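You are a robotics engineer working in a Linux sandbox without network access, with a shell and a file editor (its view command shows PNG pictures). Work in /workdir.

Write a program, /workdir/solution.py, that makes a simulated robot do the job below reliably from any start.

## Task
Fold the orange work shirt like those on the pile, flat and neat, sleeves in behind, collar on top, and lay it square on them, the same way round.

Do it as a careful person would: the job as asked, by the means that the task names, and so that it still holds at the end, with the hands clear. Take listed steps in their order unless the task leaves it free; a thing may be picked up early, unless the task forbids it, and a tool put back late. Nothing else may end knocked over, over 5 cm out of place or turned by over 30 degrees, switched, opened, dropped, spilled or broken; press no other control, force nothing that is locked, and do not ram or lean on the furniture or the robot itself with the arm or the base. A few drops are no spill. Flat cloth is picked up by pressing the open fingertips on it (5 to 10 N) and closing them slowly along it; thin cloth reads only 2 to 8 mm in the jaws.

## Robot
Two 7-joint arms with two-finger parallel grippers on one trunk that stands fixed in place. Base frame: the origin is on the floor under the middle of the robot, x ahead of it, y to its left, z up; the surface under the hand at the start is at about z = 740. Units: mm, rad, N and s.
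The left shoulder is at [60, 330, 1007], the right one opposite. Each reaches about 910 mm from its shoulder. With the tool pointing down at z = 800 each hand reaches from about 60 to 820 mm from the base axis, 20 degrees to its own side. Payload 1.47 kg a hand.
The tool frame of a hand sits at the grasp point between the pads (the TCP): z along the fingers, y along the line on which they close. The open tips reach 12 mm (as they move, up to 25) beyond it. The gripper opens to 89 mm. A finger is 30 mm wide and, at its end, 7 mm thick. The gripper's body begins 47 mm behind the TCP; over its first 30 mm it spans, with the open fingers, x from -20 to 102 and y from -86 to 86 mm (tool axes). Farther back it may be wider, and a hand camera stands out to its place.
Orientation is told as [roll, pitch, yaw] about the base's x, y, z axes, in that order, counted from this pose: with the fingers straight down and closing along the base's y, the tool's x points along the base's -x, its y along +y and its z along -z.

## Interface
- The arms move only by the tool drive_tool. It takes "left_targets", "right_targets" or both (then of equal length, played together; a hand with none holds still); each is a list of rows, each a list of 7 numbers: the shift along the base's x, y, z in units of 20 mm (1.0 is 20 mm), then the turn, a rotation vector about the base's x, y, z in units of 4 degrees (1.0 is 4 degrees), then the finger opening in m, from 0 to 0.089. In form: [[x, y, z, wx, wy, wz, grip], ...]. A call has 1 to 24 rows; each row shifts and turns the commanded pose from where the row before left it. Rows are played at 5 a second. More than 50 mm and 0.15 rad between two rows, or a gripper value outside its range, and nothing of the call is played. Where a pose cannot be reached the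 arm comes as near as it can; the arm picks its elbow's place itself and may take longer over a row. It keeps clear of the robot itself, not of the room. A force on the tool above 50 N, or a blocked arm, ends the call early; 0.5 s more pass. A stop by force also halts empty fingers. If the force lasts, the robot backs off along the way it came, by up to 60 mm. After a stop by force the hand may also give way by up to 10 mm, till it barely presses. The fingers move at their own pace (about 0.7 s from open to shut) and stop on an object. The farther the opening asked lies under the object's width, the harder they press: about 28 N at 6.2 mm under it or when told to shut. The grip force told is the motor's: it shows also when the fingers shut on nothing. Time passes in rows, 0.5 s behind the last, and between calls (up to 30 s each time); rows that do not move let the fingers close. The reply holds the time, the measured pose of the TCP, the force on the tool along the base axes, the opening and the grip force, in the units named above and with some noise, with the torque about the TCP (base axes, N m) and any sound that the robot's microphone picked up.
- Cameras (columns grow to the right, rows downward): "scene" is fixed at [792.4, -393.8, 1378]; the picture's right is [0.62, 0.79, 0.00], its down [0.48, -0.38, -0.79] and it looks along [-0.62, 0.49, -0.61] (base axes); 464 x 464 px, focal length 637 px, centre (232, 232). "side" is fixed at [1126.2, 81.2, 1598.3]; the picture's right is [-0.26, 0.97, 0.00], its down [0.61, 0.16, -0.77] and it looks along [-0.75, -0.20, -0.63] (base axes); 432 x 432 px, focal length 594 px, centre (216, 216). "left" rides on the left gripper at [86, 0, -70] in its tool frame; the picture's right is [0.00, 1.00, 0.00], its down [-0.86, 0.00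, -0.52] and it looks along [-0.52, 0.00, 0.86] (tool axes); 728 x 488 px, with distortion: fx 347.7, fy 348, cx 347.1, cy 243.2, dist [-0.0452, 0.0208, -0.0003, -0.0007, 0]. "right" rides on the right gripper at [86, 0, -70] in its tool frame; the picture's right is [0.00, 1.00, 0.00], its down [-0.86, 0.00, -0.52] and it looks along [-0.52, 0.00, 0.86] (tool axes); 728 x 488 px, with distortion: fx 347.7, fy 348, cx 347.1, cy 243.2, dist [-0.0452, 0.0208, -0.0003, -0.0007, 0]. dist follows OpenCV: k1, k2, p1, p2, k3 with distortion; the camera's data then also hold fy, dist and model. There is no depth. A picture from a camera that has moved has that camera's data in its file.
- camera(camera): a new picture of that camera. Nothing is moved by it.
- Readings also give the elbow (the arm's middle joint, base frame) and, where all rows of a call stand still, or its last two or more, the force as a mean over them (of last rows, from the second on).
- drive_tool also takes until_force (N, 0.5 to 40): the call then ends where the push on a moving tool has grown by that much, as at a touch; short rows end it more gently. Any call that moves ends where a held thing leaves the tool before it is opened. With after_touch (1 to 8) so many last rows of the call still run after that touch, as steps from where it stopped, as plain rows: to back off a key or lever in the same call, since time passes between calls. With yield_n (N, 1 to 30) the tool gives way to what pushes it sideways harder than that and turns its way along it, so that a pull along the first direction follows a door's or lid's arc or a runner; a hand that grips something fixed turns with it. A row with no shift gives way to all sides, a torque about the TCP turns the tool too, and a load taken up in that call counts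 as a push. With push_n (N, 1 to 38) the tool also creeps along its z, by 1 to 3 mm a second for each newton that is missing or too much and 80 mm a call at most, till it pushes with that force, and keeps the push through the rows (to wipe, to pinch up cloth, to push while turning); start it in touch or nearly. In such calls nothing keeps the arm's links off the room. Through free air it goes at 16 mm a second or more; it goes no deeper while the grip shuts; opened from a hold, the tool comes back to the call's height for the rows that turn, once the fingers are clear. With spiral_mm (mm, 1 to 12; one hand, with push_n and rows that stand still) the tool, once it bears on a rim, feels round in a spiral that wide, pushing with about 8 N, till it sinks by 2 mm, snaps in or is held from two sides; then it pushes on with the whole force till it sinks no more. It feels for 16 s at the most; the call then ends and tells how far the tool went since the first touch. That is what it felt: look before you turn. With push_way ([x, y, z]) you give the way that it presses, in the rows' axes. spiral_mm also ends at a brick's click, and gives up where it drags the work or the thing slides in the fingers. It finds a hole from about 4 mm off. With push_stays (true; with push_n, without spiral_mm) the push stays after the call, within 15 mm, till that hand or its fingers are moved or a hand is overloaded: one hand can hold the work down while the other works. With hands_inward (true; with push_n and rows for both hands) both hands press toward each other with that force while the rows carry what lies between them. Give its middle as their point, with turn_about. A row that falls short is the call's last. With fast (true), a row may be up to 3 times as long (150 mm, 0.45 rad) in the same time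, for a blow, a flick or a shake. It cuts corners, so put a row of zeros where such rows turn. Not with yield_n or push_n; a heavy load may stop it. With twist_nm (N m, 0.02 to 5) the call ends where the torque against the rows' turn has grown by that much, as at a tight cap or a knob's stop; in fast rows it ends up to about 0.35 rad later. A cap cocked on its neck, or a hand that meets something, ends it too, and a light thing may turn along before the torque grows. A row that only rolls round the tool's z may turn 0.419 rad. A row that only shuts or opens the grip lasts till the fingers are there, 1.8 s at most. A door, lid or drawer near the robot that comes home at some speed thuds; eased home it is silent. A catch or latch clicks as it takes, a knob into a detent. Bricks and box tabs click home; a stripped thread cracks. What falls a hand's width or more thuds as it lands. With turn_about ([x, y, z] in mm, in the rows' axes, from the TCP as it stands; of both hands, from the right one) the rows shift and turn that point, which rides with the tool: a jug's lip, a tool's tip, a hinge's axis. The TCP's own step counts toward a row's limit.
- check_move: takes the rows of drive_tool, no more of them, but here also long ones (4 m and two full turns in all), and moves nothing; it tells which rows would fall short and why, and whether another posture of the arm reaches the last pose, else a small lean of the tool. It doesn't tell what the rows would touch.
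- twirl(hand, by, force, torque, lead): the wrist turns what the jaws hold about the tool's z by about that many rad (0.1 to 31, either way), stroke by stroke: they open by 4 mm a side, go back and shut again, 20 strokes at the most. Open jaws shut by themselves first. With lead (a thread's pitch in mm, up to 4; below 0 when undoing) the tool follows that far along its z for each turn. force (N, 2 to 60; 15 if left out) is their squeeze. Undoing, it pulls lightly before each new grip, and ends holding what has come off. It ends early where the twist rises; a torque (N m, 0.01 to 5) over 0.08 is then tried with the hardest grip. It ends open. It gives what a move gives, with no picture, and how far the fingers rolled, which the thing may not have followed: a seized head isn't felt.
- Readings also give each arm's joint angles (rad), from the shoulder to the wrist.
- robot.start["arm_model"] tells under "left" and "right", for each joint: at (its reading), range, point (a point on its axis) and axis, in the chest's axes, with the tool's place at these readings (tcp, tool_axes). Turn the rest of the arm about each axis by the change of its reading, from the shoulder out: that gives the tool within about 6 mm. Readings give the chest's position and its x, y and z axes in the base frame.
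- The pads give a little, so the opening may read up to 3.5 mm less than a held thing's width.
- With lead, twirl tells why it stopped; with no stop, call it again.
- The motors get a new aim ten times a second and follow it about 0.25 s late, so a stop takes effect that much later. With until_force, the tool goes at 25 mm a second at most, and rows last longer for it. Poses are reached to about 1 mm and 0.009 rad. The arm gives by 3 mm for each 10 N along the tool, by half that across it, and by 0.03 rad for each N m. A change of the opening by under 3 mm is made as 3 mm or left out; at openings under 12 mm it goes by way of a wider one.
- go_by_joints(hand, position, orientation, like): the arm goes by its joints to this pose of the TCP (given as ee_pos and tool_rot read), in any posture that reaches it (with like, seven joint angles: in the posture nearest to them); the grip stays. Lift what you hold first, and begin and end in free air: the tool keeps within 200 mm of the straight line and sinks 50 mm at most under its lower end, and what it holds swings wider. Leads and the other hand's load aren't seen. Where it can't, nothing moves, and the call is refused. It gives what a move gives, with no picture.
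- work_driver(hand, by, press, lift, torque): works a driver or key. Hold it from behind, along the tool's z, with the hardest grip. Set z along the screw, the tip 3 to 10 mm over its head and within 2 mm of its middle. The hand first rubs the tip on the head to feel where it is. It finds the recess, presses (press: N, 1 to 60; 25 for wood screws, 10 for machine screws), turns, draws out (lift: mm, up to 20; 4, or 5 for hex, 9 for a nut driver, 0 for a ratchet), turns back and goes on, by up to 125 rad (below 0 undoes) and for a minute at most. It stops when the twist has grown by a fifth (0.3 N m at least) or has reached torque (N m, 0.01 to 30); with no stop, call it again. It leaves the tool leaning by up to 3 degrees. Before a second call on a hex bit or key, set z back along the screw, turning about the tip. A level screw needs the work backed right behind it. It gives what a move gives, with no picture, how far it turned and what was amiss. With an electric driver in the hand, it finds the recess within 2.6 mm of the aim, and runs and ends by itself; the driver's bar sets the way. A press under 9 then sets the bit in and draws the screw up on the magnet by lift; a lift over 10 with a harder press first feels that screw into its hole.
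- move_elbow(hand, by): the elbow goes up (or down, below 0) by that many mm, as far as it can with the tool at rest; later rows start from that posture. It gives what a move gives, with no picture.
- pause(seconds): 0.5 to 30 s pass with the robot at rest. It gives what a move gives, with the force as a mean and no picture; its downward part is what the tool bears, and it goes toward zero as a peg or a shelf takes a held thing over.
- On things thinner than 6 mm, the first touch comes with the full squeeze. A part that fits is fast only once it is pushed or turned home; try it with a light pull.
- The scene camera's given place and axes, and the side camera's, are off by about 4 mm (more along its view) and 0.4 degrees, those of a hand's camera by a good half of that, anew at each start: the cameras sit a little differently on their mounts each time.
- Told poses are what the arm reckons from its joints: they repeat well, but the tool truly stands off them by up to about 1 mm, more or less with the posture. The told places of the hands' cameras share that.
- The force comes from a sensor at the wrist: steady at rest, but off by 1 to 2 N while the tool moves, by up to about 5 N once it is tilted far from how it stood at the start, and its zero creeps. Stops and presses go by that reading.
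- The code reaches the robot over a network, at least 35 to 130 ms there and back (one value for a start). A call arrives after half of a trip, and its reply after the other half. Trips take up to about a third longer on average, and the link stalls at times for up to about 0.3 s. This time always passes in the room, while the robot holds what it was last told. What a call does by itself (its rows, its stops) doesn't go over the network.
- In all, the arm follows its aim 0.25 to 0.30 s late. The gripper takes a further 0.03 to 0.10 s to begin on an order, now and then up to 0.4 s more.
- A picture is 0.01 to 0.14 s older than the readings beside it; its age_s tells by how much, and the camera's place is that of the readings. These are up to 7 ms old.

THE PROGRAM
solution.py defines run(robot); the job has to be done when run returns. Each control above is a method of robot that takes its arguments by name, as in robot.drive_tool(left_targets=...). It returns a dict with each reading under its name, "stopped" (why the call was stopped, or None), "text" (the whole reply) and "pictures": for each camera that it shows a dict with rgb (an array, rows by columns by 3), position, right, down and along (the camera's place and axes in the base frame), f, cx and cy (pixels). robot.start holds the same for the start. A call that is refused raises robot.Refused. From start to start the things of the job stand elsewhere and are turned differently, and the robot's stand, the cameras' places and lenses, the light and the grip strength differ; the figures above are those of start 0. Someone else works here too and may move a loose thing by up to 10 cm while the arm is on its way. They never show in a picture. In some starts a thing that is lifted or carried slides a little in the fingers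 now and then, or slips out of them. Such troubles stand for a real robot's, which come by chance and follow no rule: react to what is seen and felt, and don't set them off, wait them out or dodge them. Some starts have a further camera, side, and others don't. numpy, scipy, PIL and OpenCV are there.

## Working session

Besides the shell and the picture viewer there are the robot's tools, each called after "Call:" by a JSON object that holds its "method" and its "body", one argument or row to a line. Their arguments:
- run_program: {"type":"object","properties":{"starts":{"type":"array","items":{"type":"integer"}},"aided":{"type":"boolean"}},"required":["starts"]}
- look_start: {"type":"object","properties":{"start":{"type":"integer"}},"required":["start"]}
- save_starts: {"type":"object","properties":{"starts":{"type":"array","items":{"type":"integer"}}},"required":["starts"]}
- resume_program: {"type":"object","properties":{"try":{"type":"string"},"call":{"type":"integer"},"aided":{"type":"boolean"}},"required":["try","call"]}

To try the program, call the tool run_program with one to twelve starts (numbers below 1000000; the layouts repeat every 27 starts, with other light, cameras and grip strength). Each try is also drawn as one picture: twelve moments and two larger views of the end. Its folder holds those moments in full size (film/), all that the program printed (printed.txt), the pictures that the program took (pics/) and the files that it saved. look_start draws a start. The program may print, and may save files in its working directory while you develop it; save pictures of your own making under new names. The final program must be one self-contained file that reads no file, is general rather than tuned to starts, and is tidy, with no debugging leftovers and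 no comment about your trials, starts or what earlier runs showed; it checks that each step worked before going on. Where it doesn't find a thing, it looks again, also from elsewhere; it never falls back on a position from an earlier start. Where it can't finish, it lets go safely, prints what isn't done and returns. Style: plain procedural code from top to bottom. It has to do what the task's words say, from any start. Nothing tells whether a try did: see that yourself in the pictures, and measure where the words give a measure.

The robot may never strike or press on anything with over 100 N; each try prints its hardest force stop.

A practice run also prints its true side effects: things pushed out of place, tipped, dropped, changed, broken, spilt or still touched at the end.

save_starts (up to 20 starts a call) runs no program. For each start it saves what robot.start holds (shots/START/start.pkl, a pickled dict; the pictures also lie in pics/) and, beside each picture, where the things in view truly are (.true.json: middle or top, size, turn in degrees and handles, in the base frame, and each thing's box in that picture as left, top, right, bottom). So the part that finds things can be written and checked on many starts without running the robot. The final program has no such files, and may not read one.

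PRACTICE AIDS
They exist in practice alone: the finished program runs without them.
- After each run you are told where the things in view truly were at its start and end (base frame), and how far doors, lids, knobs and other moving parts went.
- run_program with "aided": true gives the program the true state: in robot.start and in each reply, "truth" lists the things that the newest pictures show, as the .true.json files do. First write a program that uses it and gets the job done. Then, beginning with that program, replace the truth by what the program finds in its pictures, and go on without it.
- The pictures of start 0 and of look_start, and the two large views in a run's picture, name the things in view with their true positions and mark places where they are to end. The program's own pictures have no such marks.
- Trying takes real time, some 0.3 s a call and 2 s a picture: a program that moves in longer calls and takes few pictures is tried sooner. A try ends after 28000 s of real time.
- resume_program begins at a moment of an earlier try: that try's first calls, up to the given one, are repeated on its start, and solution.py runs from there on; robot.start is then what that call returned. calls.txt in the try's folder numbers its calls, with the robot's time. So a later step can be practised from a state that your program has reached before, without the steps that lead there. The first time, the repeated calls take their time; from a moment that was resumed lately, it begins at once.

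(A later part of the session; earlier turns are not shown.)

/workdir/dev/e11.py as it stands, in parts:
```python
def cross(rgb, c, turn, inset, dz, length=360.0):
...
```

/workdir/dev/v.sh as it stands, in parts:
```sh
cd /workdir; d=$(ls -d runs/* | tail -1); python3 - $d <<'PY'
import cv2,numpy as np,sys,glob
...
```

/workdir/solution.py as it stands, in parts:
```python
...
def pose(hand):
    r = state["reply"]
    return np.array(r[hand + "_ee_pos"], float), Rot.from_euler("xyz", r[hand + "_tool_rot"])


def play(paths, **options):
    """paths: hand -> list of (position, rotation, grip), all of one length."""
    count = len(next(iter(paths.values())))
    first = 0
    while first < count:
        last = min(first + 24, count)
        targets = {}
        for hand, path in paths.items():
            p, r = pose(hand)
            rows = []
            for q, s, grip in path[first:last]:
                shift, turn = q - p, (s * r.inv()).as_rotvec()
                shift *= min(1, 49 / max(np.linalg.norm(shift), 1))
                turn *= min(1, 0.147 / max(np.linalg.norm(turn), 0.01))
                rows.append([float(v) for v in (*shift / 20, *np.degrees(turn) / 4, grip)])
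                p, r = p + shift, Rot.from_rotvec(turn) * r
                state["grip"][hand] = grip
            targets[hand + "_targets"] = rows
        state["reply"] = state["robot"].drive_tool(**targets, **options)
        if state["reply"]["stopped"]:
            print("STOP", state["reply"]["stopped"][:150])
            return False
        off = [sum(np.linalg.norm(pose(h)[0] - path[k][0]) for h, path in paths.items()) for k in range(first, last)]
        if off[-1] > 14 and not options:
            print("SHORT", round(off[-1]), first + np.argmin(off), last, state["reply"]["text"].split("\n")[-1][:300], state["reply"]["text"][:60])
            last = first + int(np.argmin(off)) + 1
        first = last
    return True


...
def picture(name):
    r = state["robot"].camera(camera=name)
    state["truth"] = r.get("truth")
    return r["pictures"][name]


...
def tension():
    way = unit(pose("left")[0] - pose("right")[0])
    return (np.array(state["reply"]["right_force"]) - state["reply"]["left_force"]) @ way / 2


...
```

View /tmp/s.png

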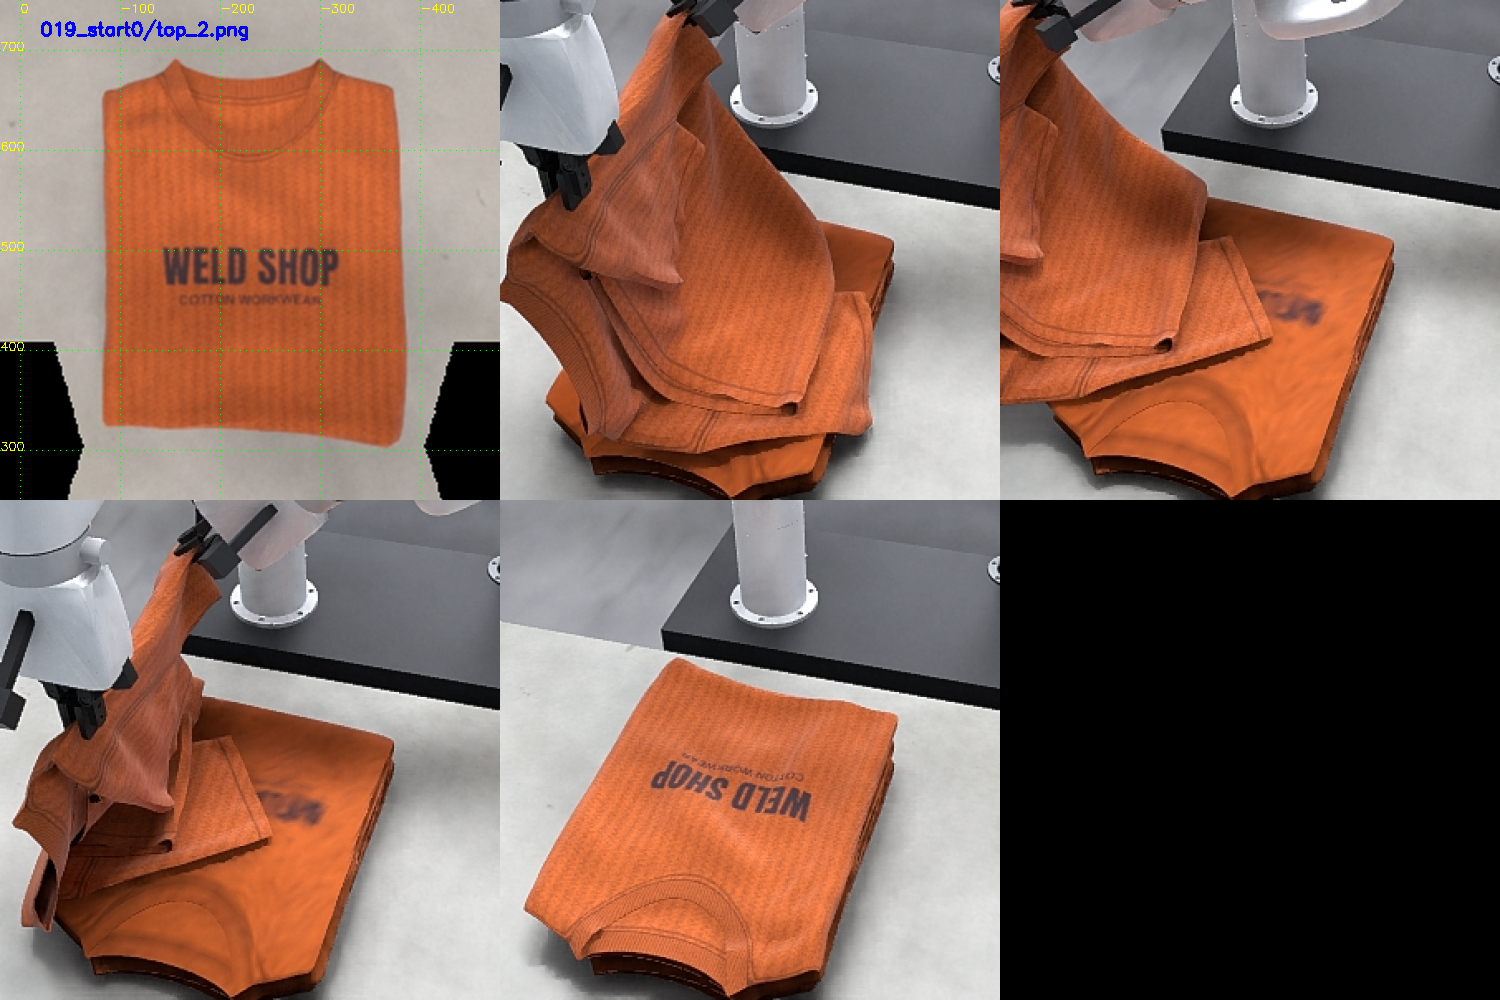

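```bash
cd /workdir; cat > dev/main.py <<'EOF'
"""Folds the orange work shirt and lays it on the pile of folded ones.

1. The shirt is lifted by its shoulders and laid down in an S, so that its lower half lies behind the upper one.
2. The pile is slid to where both hands reach over it.
3. The shirt is lifted by one side's fold line and laid on the pile in an S, so that both sleeves go behind.
4. The pile is slid back to its place.

Lengths are in mm, angles in degrees, both in the base frame.
"""
import cv2
import numpy as np
from scipy import ndimage
from scipy.spatial.transform import Rotation as Rot

HANDS = ("left", "right")
SHOULDER = {"left": np.array([60.0, 330.0, 1007.0]), "right": np.array([60.0, -330.0, 1007.0])}
TIP = 25.0              # shut fingertips beyond the TCP
OPEN = 0.089
TABLE = 740.0
PILE_TOP = 791.0
PILE_HALF_WIDTH = 143.0
SHIRT_LENGTH = 672.0    # collar half and hem half together, as seen from above

CELL = 2.0              # the view from above is a grid of such cells
GRID = np.stack(np.meshgrid(np.arange(1100, 0, -CELL), np.arange(900, -1100, -CELL), indexing="ij"), -1).astype(np.float32)

state = {}


class Unfinished(Exception):
    pass


# ---------------------------------------------------------------- geometry

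def unit(v):
    return np.asarray(v, float) / np.linalg.norm(v)


def heading(angle):
    return np.array([np.cos(np.radians(angle)), np.sin(np.radians(angle))])


def angle_of(v):
    return np.degrees(np.arctan2(v[1], v[0]))


def left_of(v):
    return np.array([-v[1], v[0]])


def at(xy, z):
    return np.array([xy[0], xy[1], z], float)


def tool(yaw, lean=0.0, toward=0.0):
    """The hand camera on the side of the heading yaw, the fingers leaning to the heading toward."""
    return Rot.from_rotvec(np.radians(lean) * at(heading(toward - 90), 0)) * Rot.from_euler("z", 180 + yaw, degrees=True)


def fingers(turn):
    return turn.apply([0, 0, -1])


def reaches(hand, tip, way):
    """Whether the wrist gets there, from its offsets behind the TCP and the length of the arm."""
    wrist = tip - (TIP + 249) * way - SHOULDER[hand]
    return np.hypot(np.linalg.norm(wrist - (wrist @ way) * way) - 76, wrist @ way) < 629


def holding(hand, tip, yaw, lean=0.0, toward=0.0):
    """The pose with the wanted lean, or leaning as much farther from the shoulder as the reach asks."""
    turn = tool(yaw, lean, toward)
    axis = unit(np.cross(fingers(turn), tip - SHOULDER[hand]))
    for more in np.radians(np.arange(91)):
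        leaning = Rot.from_rotvec(more * axis) * turn
        if reaches(hand, tip, fingers(leaning)):
            break
    return tip, leaning


def level(hand, tip, yaw, lean=0.0):
    """The turn nearest to that lean which keeps both fingertips at one height."""
    for angle in sorted(range(-60, 61), key=lambda a: abs(a - lean)):
        if reaches(hand, tip, fingers(tool(yaw, angle, yaw))):
            return tool(yaw, angle, yaw)
    raise Unfinished("a place is out of the %s hand's reach" % hand)


# ---------------------------------------------------------------- moving

def pose(hand):
    """The place of the fingertips and the turn of the tool."""
    turn = Rot.from_euler("xyz", state["reply"][hand + "_tool_rot"])
    return np.array(state["reply"][hand + "_ee_pos"]) + TIP * fingers(turn), turn


def place(hand):
    return pose(hand)[0]


def width(hand):
    return state["reply"][hand + "_width"]


def rows_along(hand, path):
    tip, turn = pose(hand)
    tcp, rows = tip - TIP * fingers(turn), []
    for next_tip, next_turn, grip in path:
        shift, spin = next_tip - TIP * fingers(next_turn) - tcp, (next_turn * turn.inv()).as_rotvec()
        shift *= min(1, 49 / max(np.linalg.norm(shift), 1))
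        spin *= min(1, 0.147 / max(np.linalg.norm(spin), 0.01))
        rows.append([float(v) for v in (*shift / 20, *np.degrees(spin) / 4, grip)])
        tcp, turn = tcp + shift, Rot.from_rotvec(spin) * turn
    return rows


def play(paths, **options):
    """Plays a list of (fingertips, turn, grip) for each hand; False if a force or an obstacle stopped it."""
    count, first = len(next(iter(paths.values()))), 0
    while first < count:
        last = min(first + 24, count)
        targets = {hand + "_targets": rows_along(hand, path[first:last]) for hand, path in paths.items()}
        state["reply"] = state["robot"].drive_tool(**targets, **options)
        state["grip"].update({hand: path[last - 1][2] for hand, path in paths.items()})
        if state["reply"]["stopped"]:
            return False
        off = [sum(np.linalg.norm(place(hand) - path[k][0]) for hand, path in paths.items()) for k in range(first, last)]
        ended_early = off[-1] > 14 and not options
        first = first + int(np.argmin(off)) + 1 if ended_early else last
    return True


def travel(*legs, rest=0, **options):
    """A leg gives (fingertips, turn, grip) for some hands, None to keep one, and may give a row's "step"."""
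    hands = [hand for hand in HANDS if any(hand in leg for leg in legs)]
    now = {hand: (*pose(hand), state["grip"][hand]) for hand in hands}
    paths = {hand: [] for hand in hands}
    for leg in legs:
        goal = {hand: [old if new is None else new for old, new in zip(now[hand], (*leg.get(hand, ()), None, None, None))]
                for hand in hands}
        spins = {hand: (goal[hand][1] * now[hand][1].inv()).as_rotvec() for hand in hands}
        count = int(np.ceil(max(max(np.linalg.norm(goal[hand][0] - now[hand][0]) / leg.get("step", 44),
                                    np.linalg.norm(spins[hand]) / 0.13, 1) for hand in hands)))
        for hand in hands:
            (tip, turn, _), (end, _, grip) = now[hand], goal[hand]
            paths[hand] += [(tip + (end - tip) * k / count, Rot.from_rotvec(spins[hand] * k / count) * turn, grip)
                            for k in range(1, count + 1)]
        now = goal
    return play({hand: path + path[-1:] * rest for hand, path in paths.items()}, **options)


def move(*legs, rest=0):
    if not travel(*legs, rest=rest):
        raise Unfinished("a move was stopped: " + state["reply"]["stopped"])


def get_ready():
    for hand, side in zip(HANDS, (1, -1)):
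        state["reply"] = state["robot"].go_by_joints(
            hand=hand, position=[450, side * 250, 1300], orientation=tool(0, 31).as_euler("xyz").tolist(),
            like=[0.29, -0.49, 0, 1.73, -0.15, 1.38, 0.28])


# ---------------------------------------------------------------- handling cloth

def hover(spots, yaw, opening):
    move({hand: (at(xy, TABLE + 100), level(hand, at(xy, TABLE), yaw), opening) for hand, xy in spots.items()})


def pinch(force):
    """Presses both hands' open fingertips on the cloth below them and closes them slowly."""
    opening = state["grip"]["left"]
    travel({hand: (at(place(hand), TABLE + 18),) for hand in HANDS} | {"step": 35})
    closing = [opening] * 4 + list(np.arange(opening - 0.007, 0.011, -0.007)) + [0.0] * 3
    play({hand: [(*pose(hand), grip) for grip in closing] for hand in HANDS}, push_n=force, push_way=[0, 0, -1])


def span():
    return np.linalg.norm(place("left") - place("right"))


def stretch(force, most):
    """Draws the hands apart till the cloth between them pulls with about that force."""
    limit = span() + most
    while span() < limit - 4:
        way = unit(place("left") - place("right"))
        pull = (np.array(state["reply"]["right_force"]) - state["reply"]["left_force"]) @ way / 2
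        if pull > 0.7 * force:
            break
        more = min(np.clip((force - pull) / 0.15, 6, 22), limit - span()) / 2 * way
        move({"left": (place("left") + more,), "right": (place("right") - more,)}, rest=1)


def let_go():
    travel({hand: (None, None, 0.032) for hand in HANDS}, {hand: (place(hand) + [0, 0, 110],) for hand in HANDS})


# ---------------------------------------------------------------- seeing

def project(camera, points):
    d = points - np.asarray(camera["position"])
    depth = d @ np.asarray(camera["along"])
    a, b = (d @ np.asarray(camera[axis]) / np.maximum(depth, 1.0) for axis in ("right", "down"))
    r2 = a * a + b * b
    k1, k2, p1, p2, k3 = camera.get("dist", np.zeros(5))
    gain = 1 + r2 * (k1 + r2 * (k2 + r2 * k3))
    u = camera["f"] * (a * gain + 2 * p1 * a * b + p2 * (r2 + 2 * a * a)) + camera["cx"]
    v = camera.get("fy", camera["f"]) * (b * gain + p1 * (r2 + 2 * b * b) + 2 * p2 * a * b) + camera["cy"]
    hidden = (depth < 1) | (r2 > 2.2)
    return np.where(hidden, -9, u).astype(np.float32), np.where(hidden, -9, v).astype(np.float32)


def clear_of_fingers(camera):
    clear = np.ones(camera["rgb"].shape[:2], np.uint8)
    for finger in ([(178, 296), (216, 296), (236, 366), (200, 488), (10, 488), (60, 428), (104, 412)],
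                   [(524, 296), (488, 296), (468, 366), (506, 488), (700, 488), (646, 428), (600, 412)]):
        cv2.fillPoly(clear, [np.array(finger)], 0)
    return clear


def top_view(hands, z):
    """New pictures of these hands' cameras, drawn on the grid at height z, and the cells that they show."""
    rgb = np.zeros((*GRID.shape[:2], 3), np.uint8)
    best = np.full(GRID.shape[:2], np.inf, np.float32)
    for hand in hands:
        camera = state["robot"].camera(camera=hand)["pictures"][hand]
        u, v = project(camera, np.dstack([GRID, np.full(GRID.shape[:2], z, np.float32)]))
        slant = np.linalg.norm(GRID - camera["position"][:2], axis=-1) / (camera["position"][2] - z)
        take = (cv2.remap(clear_of_fingers(camera), u, v, cv2.INTER_NEAREST) > 0) & (slant < best)
        rgb[take] = cv2.remap(camera["rgb"], u, v, cv2.INTER_LINEAR, borderMode=cv2.BORDER_REPLICATE)[take]
        best[take] = slant[take]
    return rgb, np.isfinite(best)


def orange(rgb):
    r, g, b = np.moveaxis(rgb.astype(np.float32), -1, 0)
    return (r - b > 0.48 * r) & (r - g > 0.22 * r) & (r > 45)


def patches(rgb):
    labels, count = ndimage.label(ndimage.binary_opening(ndimage.binary_fill_holes(orange(rgb))))
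    sizes = np.bincount(labels.ravel()) * CELL ** 2
    return [labels == k for k in range(1, count + 1) if sizes[k] > 30000]


def middle(mask):
    return GRID[mask].mean(0).astype(float)


def outline(mask):
    contour = max(cv2.findContours(mask.astype(np.uint8), cv2.RETR_EXTERNAL, cv2.CHAIN_APPROX_NONE)[0], key=len)
    return GRID[contour[:, 0, 1], contour[:, 0, 0]].astype(float)


def extreme(points, way, band=3.0):
    reach = points @ unit(way)
    return points[reach > reach.max() - band].mean(0)


def look_from(spots, z):
    """Holds each hand's camera straight over its spot, 480 mm above the table."""
    move({hand: holding(hand, at(np.asarray(xy) - [40, 0], TABLE + 460), 0, 31) + (OPEN,) for hand, xy in spots.items()})
    return top_view(spots, z)


def find_both():
    """The masks of the loose shirt and of the pile, which lies to its right."""
    for spots in (None, {"left": (560, 150), "right": (560, -380)}, {"left": (430, 330), "right": (480, -520)}):
        rgb, _ = look_from(spots, TABLE + 5) if spots else top_view(HANDS, TABLE + 5)
        found = sorted(patches(rgb), key=lambda mask: -middle(mask)[1])
        if len(found) >= 2:
            return found[0], found[-1]
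    raise Unfinished("the shirt and the pile were not both found")


def find_pile(guess, z=PILE_TOP):
    """The middle, turn, size and mask of the pile, seen from straight above."""
    for shift in ((0, 0), (-60, -90), (-60, 90)):
        found = patches(look_from({"right": guess + shift}, z)[0])
        if not found:
            continue
        mask = min(found, key=lambda m: np.linalg.norm(middle(m) - guess))
        edge = outline(mask)
        turn = (cv2.minAreaRect(edge.astype(np.float32))[2] + 45) % 90 - 45
        axes = np.array([heading(turn), heading(turn + 90)])
        low, high = (edge @ axes.T).min(0), (edge @ axes.T).max(0)
        centre = (low + high) / 2 @ axes
        if np.linalg.norm(centre - guess - shift) < 130:
            return centre, turn, high - low, mask
        guess = centre
    raise Unfinished("the pile was not found")


def find_shoulders(mask):
    """Grip places on the two tips of the far edge, and the heading from hem to collar."""
    edge = outline(mask)
    hull = cv2.convexHull(edge.astype(np.float32))[:, 0].astype(float)
    sides = []
    for a, b in zip(hull, np.roll(hull, -1, 0)):
        out = left_of(unit(b - a))
        out *= np.sign(out @ (a - edge.mean(0)))
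        sides.append((np.linalg.norm(b - a) * (out[0] > 0.5), out))
    out = max(sides, key=lambda side: side[0])[1]
    ways = {hand: unit(out + side * 0.75 * left_of(out)) for hand, side in zip(HANDS, (1, -1))}
    return {hand: extreme(edge, way) - 24 * way for hand, way in ways.items()}, angle_of(out)


def measure_half(mask):
    """The halved shirt, collar to the right: its length, and the ends of the fold line on its far side."""
    edge = outline(mask)
    corner = extreme(edge, heading(60))
    crease = edge[(edge[:, 0] < corner[0] - 30) & (edge[:, 0] > corner[0] - 380) & (edge[:, 1] > corner[1] - 70)]
    inward = -unit([1, np.polyfit(crease[:, 0], crease[:, 1], 1)[0]])
    up = left_of(inward)
    corner = corner + (crease.mean(0) - corner) @ up * up
    local = (edge - corner) @ np.array([up, inward]).T
    top = local[local[:, 0] > 250]
    far, near = (extreme(top[np.abs(top[:, 1] - centre) < 62], [1, tilt], 2) for centre, tilt in ((168, -0.1), (312, 0.1)))
    line = far[1] - 66
    shoulder = top[np.abs(top[:, 1] - line) < 3, 0].max()
    depth = min(SHIRT_LENGTH - far[0], shoulder) - 26
    return {"left": corner + 25 * up + 95 * inward, "right": corner + depth * up + line * inward}, far, near, shoulder


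# ---------------------------------------------------------------- the steps

def abreast(centre, z, facing, gap, left=0.0, right=0.0, step=44):
    """A leg with the hands side by side; left and right tell how far their fingers lean ahead."""
    side = gap / 2 * heading(facing + 90)
    return {"left": holding("left", at(centre + side, z), facing, left, facing),
            "right": holding("right", at(centre - side, z), facing, right, facing), "step": step}


def fold_in_half(shirt):
    spots, yaw = find_shoulders(shirt)
    hover(spots, yaw, 0.045)
    top_view(HANDS, TABLE + 8)
    pinch(7)
    centre, gap = (spots["left"] + spots["right"]) / 2, span() + 40
    crease = np.array([535.0, 350.0])
    move(abreast(centre - [70, 0], 975, yaw - 15, gap - 20), abreast(np.array([500, 0]), 1315, -55, gap),
         abreast(crease - [0, 415], 1372, -90, gap), rest=1)
    stretch(2.0, 70)
    gap = span() - 8
    move(*(abreast(crease + [0, y], z, -90, gap, left, right, step) for y, z, left, right, step in (
        (-340, 1272, 0, -20, 40), (-140, 1230, 0, -45, 40), (-5, 1052, 0, -55, 40), (0, 1022, 0, -55, 15),
        (-72, 952, 0, -35, 30), (-225, 810, 20, 15, 33), (-283, 775, 28, 28, 22), (-285, 758, 28, 28, 17))))
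    let_go()


def slide_pile(centre, turn, goal, goal_turn, lean):
    """Pushes the pile sideways with the right hand's open fingertips, low on one of its long sides."""
    way = goal - centre
    side = np.sign(way[1])
    mean = (turn + goal_turn) / 2
    slant = way @ heading(mean) / abs(way @ heading(mean + 90))
    steering = side * 180 ** 2 * np.radians(goal_turn - turn) / np.linalg.norm(way)
    offset = np.clip(steering - PILE_HALF_WIDTH * slant, -115, 115)

    def pushing(share, gap, rise=0.0, step=30):
        angle = turn + share * (goal_turn - turn)
        out = -side * heading(angle + 90)
        touch = at(centre + share * way + offset * heading(angle) + (PILE_HALF_WIDTH + gap) * out, TABLE + 4 + rise)
        hand = level("right", touch + at(20 * out, 0), angle - 90, -side * lean)
        upright = -fingers(hand)[2]
        end = touch + 15 * at(upright * out, np.sqrt(max(0, 1 - upright ** 2)))
        return {"right": (end + (TIP - 13) * fingers(hand), hand, OPEN), "step": step}

    move(pushing(0, 35, 170, 44))
    top_view(["right"], PILE_TOP)
    move(pushing(0, 35), *(pushing(share, 0) for share in np.linspace(0, 1, 5)))
    travel(pushing(1, 25))
    move(pushing(1, 25, 170, 44))


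def fold_onto_pile(spots, length, centre, turn):
    yaw = angle_of(spots["right"] - spots["left"])
    hover(spots, yaw, 0.06)
    top_view(HANDS, TABLE + 15)
    pinch(7)
    between, gap = (spots["left"] + spots["right"]) / 2, span() + 3
    ahead, across = heading(turn), heading(turn + 90)

    def lifted(xy, z, angle):
        return {hand: holding(hand, at(xy + side * gap / 2 * heading(angle), z), angle) for hand, side in zip(HANDS, (-1, 1))}

    def over_pile(left, z, forward, lean, step):
        near = centre + (27 - length / 2 + forward) * ahead + left * across
        return {"left": holding("left", at(near, z), turn, lean, turn - 90),
                "right": holding("right", at(near + gap * ahead, z), turn), "step": step}

    move(lifted(between - [20, 0], TABLE + 85, yaw), rest=1)
    move(lifted(between - [130, 30], 1105, yaw + 20), lifted(np.array([520, 110]), 1270, turn - 30),
         over_pile(275, 1292, 20, 10, 44), rest=1)
    stretch(2.5, 20)
    gap = span() - 2
    move(*(over_pile(*leg) for leg in (
        (170, 1237, 30, 25, 44), (30, 1148, 30, 40, 44), (-60, 1078, 30, 52, 40), (-150, 1042, 30, 60, 33),
        (-208, 1055, 25, 66, 22), (-150, 1072, 15, 60, 30), (-75, 1018, 8, 50, 32), (80, 840, 0, 25, 35), (122, 815, 0, 15, 22))))
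    let_go()


def do_job():
    get_ready()
    shirt, pile = find_both()
    fold_in_half(shirt)

    half = patches(look_from({"left": (600, 310), "right": (600, 20)}, TABLE + 12)[0])
    home, home_turn, _, _ = find_pile(middle(pile) + [0, 25])
    goal = np.array([np.clip(home[0], 510, 560), -225])
    slide_pile(home, home_turn, goal, np.clip(home_turn, -12, -3), 0)
    centre, turn, _, _ = find_pile(goal)

    half = max(patches(look_from({"left": (600, 310), "right": (600, 20)}, TABLE + 12)[0]), key=lambda mask: middle(mask)[1])
    spots, far, near, shoulder = measure_half(half)
    fold_onto_pile(spots, far[0], centre, turn)
    move({"left": holding("left", np.array([450.0, 300.0, 1200.0]), 0, 31)})
    find_pile(centre, PILE_TOP + 24)

    slide_pile(centre, turn, home, home_turn, 45)
    find_pile(home, PILE_TOP + 24)


def run(robot):
    state.update(robot=robot, reply=robot.start, grip={hand: OPEN for hand in HANDS})
    try:
        do_job()
    except Unfinished as reason:
        print("Not done:", reason)
EOF
cat > dev/wrap.py <<'EOF'


# ---- development wrapper
import time as _time
_T0 = _time.time()


class _Log:
    def __init__(self, robot):
        self.r, self.start, self.Refused, self.n = robot, robot.start, robot.Refused, 0

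    def __getattr__(self, name):
        def call(**kw):
            r = getattr(self.r, name)(**kw)
            self.n += 1
            if name != "camera":
                rows = len(kw.get("left_targets") or kw.get("right_targets") or [])
                print("#%d %s%d t=%.1f/%.0f" % (self.n, name[0], rows, r["time_s"], _time.time() - _T0),
                      *["%s%s F%s w%.1f" % (h[0], np.round(r[h + "_ee_pos"]).astype(int).tolist(), r[h + "_force"], r[h + "_width"]) for h in HANDS
                        if name != "drive_tool" or h + "_targets" in kw], ("STOP " + r["stopped"][:90]) if r["stopped"] else "")
            else:
                for t in r.get("truth") or []:
                    key = (t["name"], str(t["centre"]))
                    if key not in state.setdefault("told", set()):
                        state["told"].add(key)
                        if "own_corners" in t:
                            print("   truth own", np.array(t["own_corners"]).astype(int).tolist(), "neck", t.get("neck"), "top", t["top_z"], "corners", np.array(t["corners"]).astype(int).tolist())
                        elif t["centre"][2] > 780:
                            print("   truth pile", t["centre"], t["yaw"] + 90)
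            return r
        return call


def _short(v):
    if isinstance(v, np.ndarray):
        return "mask" if v.ndim > 1 else v.round().astype(int).tolist()
    if isinstance(v, dict):
        return {k: _short(x) for k, x in v.items()}
    if isinstance(v, (tuple, list)):
        return [_short(x) for x in v]
    return round(float(v), 1) if isinstance(v, (float, np.floating)) else v


def _traced(name):
    f = globals()[name]
    def g(*a, **k):
        out = f(*a, **k)
        print("  ", name, "->", _short(out))
        return out
    globals()[name] = g


for _n in ("find_pile", "find_shoulders", "measure_half", "stray_area", "measure_folded", "half_fault", "folded_fault"):
    if _n in globals():
        _traced(_n)
_top_view, _run = top_view, run


def top_view(hands, z):
    out = _top_view(hands, z)
    state["views"] = state.get("views", 0) + 1
    cv2.imwrite("top_%02d.png" % state["views"], out[0][..., ::-1])
    print("   view", state["views"], z)
    return out


def _resume(robot):
    s = robot.start
    state.update(robot=_Log(robot), reply=s, grip={h: 0.0 if s[h + "_grip_force"] > 5 else min(OPEN, round(s[h + "_width"]) / 1000) for h in HANDS})


def run(robot):
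    _run(_Log(robot))
EOF
cat dev/main.py dev/wrap.py > solution.py; python3 - <<'EOF'
import sys; sys.path.insert(0,'/workdir')
from solution import *
for f in ('016_start0','016_start8'):
    rgb=cv2.imread(f'/workdir/runs/{f}/top_1.png')[...,::-1]
    measure_half(max(patches(rgb), key=lambda mask: middle(mask)[1]))
    rgb=cv2.imread(f'/workdir/runs/{f}/top_0.png')[...,::-1]
    find_shoulders(max(patches(rgb), key=lambda mask: middle(mask)[1]))
EOF
```

```text
   measure_half -> [{'left': [684, 340], 'right': [665, 86]}, [367, 159], [373, 307], 334.0]
   find_shoulders -> [{'left': [495, 151], 'right': [641, -145]}, 26.2]
   measure_half -> [{'left': [687, 336], 'right': [662, 72]}, [325, 159], [337, 370], 316.6]
   find_shoulders -> [{'left': [698, 230], 'right': [718, -110]}, 3.6]
```

```bash
cd /workdir && cat dev/main.py
```

```text
"""Folds the orange work shirt and lays it on the pile of folded ones.

1. The shirt is lifted by its shoulders and laid down in an S, so that its lower half lies behind the upper one.
2. The pile is slid to where both hands reach over it.
3. The shirt is lifted by one side's fold line and laid on the pile in an S, so that both sleeves go behind.
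4. The pile is slid back to its place.

Lengths are in mm, angles in degrees, both in the base frame.
"""
import cv2
import numpy as np
from scipy import ndimage
from scipy.spatial.transform import Rotation as Rot

HANDS = ("left", "right")
SHOULDER = {"left": np.array([60.0, 330.0, 1007.0]), "right": np.array([60.0, -330.0, 1007.0])}
TIP = 25.0              # shut fingertips beyond the TCP
OPEN = 0.089
TABLE = 740.0
PILE_TOP = 791.0
PILE_HALF_WIDTH = 143.0
SHIRT_LENGTH = 672.0    # collar half and hem half together, as seen from above

CELL = 2.0              # the view from above is a grid of such cells
GRID = np.stack(np.meshgrid(np.arange(1100, 0, -CELL), np.arange(900, -1100, -CELL), indexing="ij"), -1).astype(np.float32)

state = {}


class Unfinished(Exception):
    pass


# ---------------------------------------------------------------- geometry

def unit(v):
    return np.asarray(v, float) / np.linalg.norm(v)


def heading(angle):
    return np.array([np.cos(np.radians(angle)), np.sin(np.radians(angle))])


def angle_of(v):
    return np.degrees(np.arctan2(v[1], v[0]))


def left_of(v):
    return np.array([-v[1], v[0]])


def at(xy, z):
    return np.array([xy[0], xy[1], z], float)


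def tool(yaw, lean=0.0, toward=0.0):
    """The hand camera on the side of the heading yaw, the fingers leaning to the heading toward."""
    return Rot.from_rotvec(np.radians(lean) * at(heading(toward - 90), 0)) * Rot.from_euler("z", 180 + yaw, degrees=True)


def fingers(turn):
    return turn.apply([0, 0, -1])


def reaches(hand, tip, way):
    """Whether the wrist gets there, from its offsets behind the TCP and the length of the arm."""
    wrist = tip - (TIP + 249) * way - SHOULDER[hand]
    return np.hypot(np.linalg.norm(wrist - (wrist @ way) * way) - 76, wrist @ way) < 629


def holding(hand, tip, yaw, lean=0.0, toward=0.0):
    """The pose with the wanted lean, or leaning as much farther from the shoulder as the reach asks."""
    turn = tool(yaw, lean, toward)
    axis = unit(np.cross(fingers(turn), tip - SHOULDER[hand]))
    for more in np.radians(np.arange(91)):
        leaning = Rot.from_rotvec(more * axis) * turn
        if reaches(hand, tip, fingers(leaning)):
            break
    return tip, leaning


def level(hand, tip, yaw, lean=0.0):
    """The turn nearest to that lean which keeps both fingertips at one height."""
    for angle in sorted(range(-60, 61), key=lambda a: abs(a - lean)):
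        if reaches(hand, tip, fingers(tool(yaw, angle, yaw))):
            return tool(yaw, angle, yaw)
    raise Unfinished("a place is out of the %s hand's reach" % hand)


# ---------------------------------------------------------------- moving

def pose(hand):
    """The place of the fingertips and the turn of the tool."""
    turn = Rot.from_euler("xyz", state["reply"][hand + "_tool_rot"])
    return np.array(state["reply"][hand + "_ee_pos"]) + TIP * fingers(turn), turn


def place(hand):
    return pose(hand)[0]


def width(hand):
    return state["reply"][hand + "_width"]


def rows_along(hand, path):
    tip, turn = pose(hand)
    tcp, rows = tip - TIP * fingers(turn), []
    for next_tip, next_turn, grip in path:
        shift, spin = next_tip - TIP * fingers(next_turn) - tcp, (next_turn * turn.inv()).as_rotvec()
        shift *= min(1, 49 / max(np.linalg.norm(shift), 1))
        spin *= min(1, 0.147 / max(np.linalg.norm(spin), 0.01))
        rows.append([float(v) for v in (*shift / 20, *np.degrees(spin) / 4, grip)])
        tcp, turn = tcp + shift, Rot.from_rotvec(spin) * turn
    return rows


def play(paths, **options):
    """Plays a list of (fingertips, turn, grip) for each hand; False if a force or an obstacle stopped it."""
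    count, first = len(next(iter(paths.values()))), 0
    while first < count:
        last = min(first + 24, count)
        targets = {hand + "_targets": rows_along(hand, path[first:last]) for hand, path in paths.items()}
        state["reply"] = state["robot"].drive_tool(**targets, **options)
        state["grip"].update({hand: path[last - 1][2] for hand, path in paths.items()})
        if state["reply"]["stopped"]:
            return False
        off = [sum(np.linalg.norm(place(hand) - path[k][0]) for hand, path in paths.items()) for k in range(first, last)]
        ended_early = off[-1] > 14 and not options
        first = first + int(np.argmin(off)) + 1 if ended_early else last
    return True


def travel(*legs, rest=0, **options):
    """A leg gives (fingertips, turn, grip) for some hands, None to keep one, and may give a row's "step"."""
    hands = [hand for hand in HANDS if any(hand in leg for leg in legs)]
    now = {hand: (*pose(hand), state["grip"][hand]) for hand in hands}
    paths = {hand: [] for hand in hands}
    for leg in legs:
        goal = {hand: [old if new is None else new for old, new in zip(now[hand], (*leg.get(hand, ()), None, None, None))]
                for hand in hands}
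        spins = {hand: (goal[hand][1] * now[hand][1].inv()).as_rotvec() for hand in hands}
        count = int(np.ceil(max(max(np.linalg.norm(goal[hand][0] - now[hand][0]) / leg.get("step", 44),
                                    np.linalg.norm(spins[hand]) / 0.13, 1) for hand in hands)))
        for hand in hands:
            (tip, turn, _), (end, _, grip) = now[hand], goal[hand]
            paths[hand] += [(tip + (end - tip) * k / count, Rot.from_rotvec(spins[hand] * k / count) * turn, grip)
                            for k in range(1, count + 1)]
        now = goal
    return play({hand: path + path[-1:] * rest for hand, path in paths.items()}, **options)


def move(*legs, rest=0):
    if not travel(*legs, rest=rest):
        raise Unfinished("a move was stopped: " + state["reply"]["stopped"])


def get_ready():
    for hand, side in zip(HANDS, (1, -1)):
        state["reply"] = state["robot"].go_by_joints(
            hand=hand, position=[450, side * 250, 1300], orientation=tool(0, 31).as_euler("xyz").tolist(),
            like=[0.29, -0.49, 0, 1.73, -0.15, 1.38, 0.28])


# ---------------------------------------------------------------- handling cloth

def hover(spots, yaw, opening):
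    move({hand: (at(xy, TABLE + 100), level(hand, at(xy, TABLE), yaw), opening) for hand, xy in spots.items()})


def pinch(force):
    """Presses both hands' open fingertips on the cloth below them and closes them slowly."""
    opening = state["grip"]["left"]
    travel({hand: (at(place(hand), TABLE + 18),) for hand in HANDS} | {"step": 35})
    closing = [opening] * 4 + list(np.arange(opening - 0.007, 0.011, -0.007)) + [0.0] * 3
    play({hand: [(*pose(hand), grip) for grip in closing] for hand in HANDS}, push_n=force, push_way=[0, 0, -1])


def span():
    return np.linalg.norm(place("left") - place("right"))


def stretch(force, most):
    """Draws the hands apart till the cloth between them pulls with about that force."""
    limit = span() + most
    while span() < limit - 4:
        way = unit(place("left") - place("right"))
        pull = (np.array(state["reply"]["right_force"]) - state["reply"]["left_force"]) @ way / 2
        if pull > 0.7 * force:
            break
        more = min(np.clip((force - pull) / 0.15, 6, 22), limit - span()) / 2 * way
        move({"left": (place("left") + more,), "right": (place("right") - more,)}, rest=1)


def let_go():
    travel({hand: (None, None, 0.032) for hand in HANDS}, {hand: (place(hand) + [0, 0, 110],) for hand in HANDS})


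# ---------------------------------------------------------------- seeing

def project(camera, points):
    d = points - np.asarray(camera["position"])
    depth = d @ np.asarray(camera["along"])
    a, b = (d @ np.asarray(camera[axis]) / np.maximum(depth, 1.0) for axis in ("right", "down"))
    r2 = a * a + b * b
    k1, k2, p1, p2, k3 = camera.get("dist", np.zeros(5))
    gain = 1 + r2 * (k1 + r2 * (k2 + r2 * k3))
    u = camera["f"] * (a * gain + 2 * p1 * a * b + p2 * (r2 + 2 * a * a)) + camera["cx"]
    v = camera.get("fy", camera["f"]) * (b * gain + p1 * (r2 + 2 * b * b) + 2 * p2 * a * b) + camera["cy"]
    hidden = (depth < 1) | (r2 > 2.2)
    return np.where(hidden, -9, u).astype(np.float32), np.where(hidden, -9, v).astype(np.float32)


def clear_of_fingers(camera):
    clear = np.ones(camera["rgb"].shape[:2], np.uint8)
    for finger in ([(178, 296), (216, 296), (236, 366), (200, 488), (10, 488), (60, 428), (104, 412)],
                   [(524, 296), (488, 296), (468, 366), (506, 488), (700, 488), (646, 428), (600, 412)]):
        cv2.fillPoly(clear, [np.array(finger)], 0)
    return clear


def top_view(hands, z):
    """New pictures of these hands' cameras, drawn on the grid at height z, and the cells that they show."""
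    rgb = np.zeros((*GRID.shape[:2], 3), np.uint8)
    best = np.full(GRID.shape[:2], np.inf, np.float32)
    for hand in hands:
        camera = state["robot"].camera(camera=hand)["pictures"][hand]
        u, v = project(camera, np.dstack([GRID, np.full(GRID.shape[:2], z, np.float32)]))
        slant = np.linalg.norm(GRID - camera["position"][:2], axis=-1) / (camera["position"][2] - z)
        take = (cv2.remap(clear_of_fingers(camera), u, v, cv2.INTER_NEAREST) > 0) & (slant < best)
        rgb[take] = cv2.remap(camera["rgb"], u, v, cv2.INTER_LINEAR, borderMode=cv2.BORDER_REPLICATE)[take]
        best[take] = slant[take]
    return rgb, np.isfinite(best)


def orange(rgb):
    r, g, b = np.moveaxis(rgb.astype(np.float32), -1, 0)
    return (r - b > 0.48 * r) & (r - g > 0.22 * r) & (r > 45)


def patches(rgb):
    labels, count = ndimage.label(ndimage.binary_opening(ndimage.binary_fill_holes(orange(rgb))))
    sizes = np.bincount(labels.ravel()) * CELL ** 2
    return [labels == k for k in range(1, count + 1) if sizes[k] > 30000]


def middle(mask):
    return GRID[mask].mean(0).astype(float)


def outline(mask):
    contour = max(cv2.findContours(mask.astype(np.uint8), cv2.RETR_EXTERNAL, cv2.CHAIN_APPROX_NONE)[0], key=len)
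    return GRID[contour[:, 0, 1], contour[:, 0, 0]].astype(float)


def extreme(points, way, band=3.0):
    reach = points @ unit(way)
    return points[reach > reach.max() - band].mean(0)


def look_from(spots, z):
    """Holds each hand's camera straight over its spot, 480 mm above the table."""
    move({hand: holding(hand, at(np.asarray(xy) - [40, 0], TABLE + 460), 0, 31) + (OPEN,) for hand, xy in spots.items()})
    return top_view(spots, z)


def find_both():
    """The masks of the loose shirt and of the pile, which lies to its right."""
    for spots in (None, {"left": (560, 150), "right": (560, -380)}, {"left": (430, 330), "right": (480, -520)}):
        rgb, _ = look_from(spots, TABLE + 5) if spots else top_view(HANDS, TABLE + 5)
        found = sorted(patches(rgb), key=lambda mask: -middle(mask)[1])
        if len(found) >= 2:
            return found[0], found[-1]
    raise Unfinished("the shirt and the pile were not both found")


def find_pile(guess, z=PILE_TOP):
    """The middle, turn, size and mask of the pile, seen from straight above."""
    for shift in ((0, 0), (-60, -90), (-60, 90)):
        found = patches(look_from({"right": guess + shift}, z)[0])
        if not found:
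            continue
        mask = min(found, key=lambda m: np.linalg.norm(middle(m) - guess))
        edge = outline(mask)
        turn = (cv2.minAreaRect(edge.astype(np.float32))[2] + 45) % 90 - 45
        axes = np.array([heading(turn), heading(turn + 90)])
        low, high = (edge @ axes.T).min(0), (edge @ axes.T).max(0)
        centre = (low + high) / 2 @ axes
        if np.linalg.norm(centre - guess - shift) < 130:
            return centre, turn, high - low, mask
        guess = centre
    raise Unfinished("the pile was not found")


def find_shoulders(mask):
    """Grip places on the two tips of the far edge, and the heading from hem to collar."""
    edge = outline(mask)
    hull = cv2.convexHull(edge.astype(np.float32))[:, 0].astype(float)
    sides = []
    for a, b in zip(hull, np.roll(hull, -1, 0)):
        out = left_of(unit(b - a))
        out *= np.sign(out @ (a - edge.mean(0)))
        sides.append((np.linalg.norm(b - a) * (out[0] > 0.5), out))
    out = max(sides, key=lambda side: side[0])[1]
    ways = {hand: unit(out + side * 0.75 * left_of(out)) for hand, side in zip(HANDS, (1, -1))}
    return {hand: extreme(edge, way) - 24 * way for hand, way in ways.items()}, angle_of(out)


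def measure_half(mask):
    """The halved shirt, collar to the right: its length, and the ends of the fold line on its far side."""
    edge = outline(mask)
    corner = extreme(edge, heading(60))
    crease = edge[(edge[:, 0] < corner[0] - 30) & (edge[:, 0] > corner[0] - 380) & (edge[:, 1] > corner[1] - 70)]
    inward = -unit([1, np.polyfit(crease[:, 0], crease[:, 1], 1)[0]])
    up = left_of(inward)
    corner = corner + (crease.mean(0) - corner) @ up * up
    local = (edge - corner) @ np.array([up, inward]).T
    top = local[local[:, 0] > 250]
    far, near = (extreme(top[np.abs(top[:, 1] - centre) < 62], [1, tilt], 2) for centre, tilt in ((168, -0.1), (312, 0.1)))
    line = far[1] - 66
    shoulder = top[np.abs(top[:, 1] - line) < 3, 0].max()
    depth = min(SHIRT_LENGTH - far[0], shoulder) - 26
    return {"left": corner + 25 * up + 95 * inward, "right": corner + depth * up + line * inward}, far, near, shoulder


# ---------------------------------------------------------------- the steps

def abreast(centre, z, facing, gap, left=0.0, right=0.0, step=44):
    """A leg with the hands side by side; left and right tell how far their fingers lean ahead."""
    side = gap / 2 * heading(facing + 90)
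    return {"left": holding("left", at(centre + side, z), facing, left, facing),
            "right": holding("right", at(centre - side, z), facing, right, facing), "step": step}


def fold_in_half(shirt):
    spots, yaw = find_shoulders(shirt)
    hover(spots, yaw, 0.045)
    top_view(HANDS, TABLE + 8)
    pinch(7)
    centre, gap = (spots["left"] + spots["right"]) / 2, span() + 40
    crease = np.array([535.0, 350.0])
    move(abreast(centre - [70, 0], 975, yaw - 15, gap - 20), abreast(np.array([500, 0]), 1315, -55, gap),
         abreast(crease - [0, 415], 1372, -90, gap), rest=1)
    stretch(2.0, 70)
    gap = span() - 8
    move(*(abreast(crease + [0, y], z, -90, gap, left, right, step) for y, z, left, right, step in (
        (-340, 1272, 0, -20, 40), (-140, 1230, 0, -45, 40), (-5, 1052, 0, -55, 40), (0, 1022, 0, -55, 15),
        (-72, 952, 0, -35, 30), (-225, 810, 20, 15, 33), (-283, 775, 28, 28, 22), (-285, 758, 28, 28, 17))))
    let_go()


def slide_pile(centre, turn, goal, goal_turn, lean):
    """Pushes the pile sideways with the right hand's open fingertips, low on one of its long sides."""
    way = goal - centre
    side = np.sign(way[1])
    mean = (turn + goal_turn) / 2
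    slant = way @ heading(mean) / abs(way @ heading(mean + 90))
    steering = side * 180 ** 2 * np.radians(goal_turn - turn) / np.linalg.norm(way)
    offset = np.clip(steering - PILE_HALF_WIDTH * slant, -115, 115)

    def pushing(share, gap, rise=0.0, step=30):
        angle = turn + share * (goal_turn - turn)
        out = -side * heading(angle + 90)
        touch = at(centre + share * way + offset * heading(angle) + (PILE_HALF_WIDTH + gap) * out, TABLE + 4 + rise)
        hand = level("right", touch + at(20 * out, 0), angle - 90, -side * lean)
        upright = -fingers(hand)[2]
        end = touch + 15 * at(upright * out, np.sqrt(max(0, 1 - upright ** 2)))
        return {"right": (end + (TIP - 13) * fingers(hand), hand, OPEN), "step": step}

    move(pushing(0, 35, 170, 44))
    top_view(["right"], PILE_TOP)
    move(pushing(0, 35), *(pushing(share, 0) for share in np.linspace(0, 1, 5)))
    travel(pushing(1, 25))
    move(pushing(1, 25, 170, 44))


def fold_onto_pile(spots, length, centre, turn):
    yaw = angle_of(spots["right"] - spots["left"])
    hover(spots, yaw, 0.06)
    top_view(HANDS, TABLE + 15)
    pinch(7)
    between, gap = (spots["left"] + spots["right"]) / 2, span() + 3
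    ahead, across = heading(turn), heading(turn + 90)

    def lifted(xy, z, angle):
        return {hand: holding(hand, at(xy + side * gap / 2 * heading(angle), z), angle) for hand, side in zip(HANDS, (-1, 1))}

    def over_pile(left, z, forward, lean, step):
        near = centre + (27 - length / 2 + forward) * ahead + left * across
        return {"left": holding("left", at(near, z), turn, lean, turn - 90),
                "right": holding("right", at(near + gap * ahead, z), turn), "step": step}

    move(lifted(between - [20, 0], TABLE + 85, yaw), rest=1)
    move(lifted(between - [130, 30], 1105, yaw + 20), lifted(np.array([520, 110]), 1270, turn - 30),
         over_pile(275, 1292, 20, 10, 44), rest=1)
    stretch(2.5, 20)
    gap = span() - 2
    move(*(over_pile(*leg) for leg in (
        (170, 1237, 30, 25, 44), (30, 1148, 30, 40, 44), (-60, 1078, 30, 52, 40), (-150, 1042, 30, 60, 33),
        (-208, 1055, 25, 66, 22), (-150, 1072, 15, 60, 30), (-75, 1018, 8, 50, 32), (80, 840, 0, 25, 35), (122, 815, 0, 15, 22))))
    let_go()


def do_job():
    get_ready()
    shirt, pile = find_both()
    fold_in_half(shirt)

    half = patches(look_from({"left": (600, 310), "right": (600, 20)}, TABLE + 12)[0])
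    home, home_turn, _, _ = find_pile(middle(pile) + [0, 25])
    goal = np.array([np.clip(home[0], 510, 560), -225])
    slide_pile(home, home_turn, goal, np.clip(home_turn, -12, -3), 0)
    centre, turn, _, _ = find_pile(goal)

    half = max(patches(look_from({"left": (600, 310), "right": (600, 20)}, TABLE + 12)[0]), key=lambda mask: middle(mask)[1])
    spots, far, near, shoulder = measure_half(half)
    fold_onto_pile(spots, far[0], centre, turn)
    move({"left": holding("left", np.array([450.0, 300.0, 1200.0]), 0, 31)})
    find_pile(centre, PILE_TOP + 24)

    slide_pile(centre, turn, home, home_turn, 45)
    find_pile(home, PILE_TOP + 24)


def run(robot):
    state.update(robot=robot, reply=robot.start, grip={hand: OPEN for hand in HANDS})
    try:
        do_job()
    except Unfinished as reason:
        print("Not done:", reason)
```

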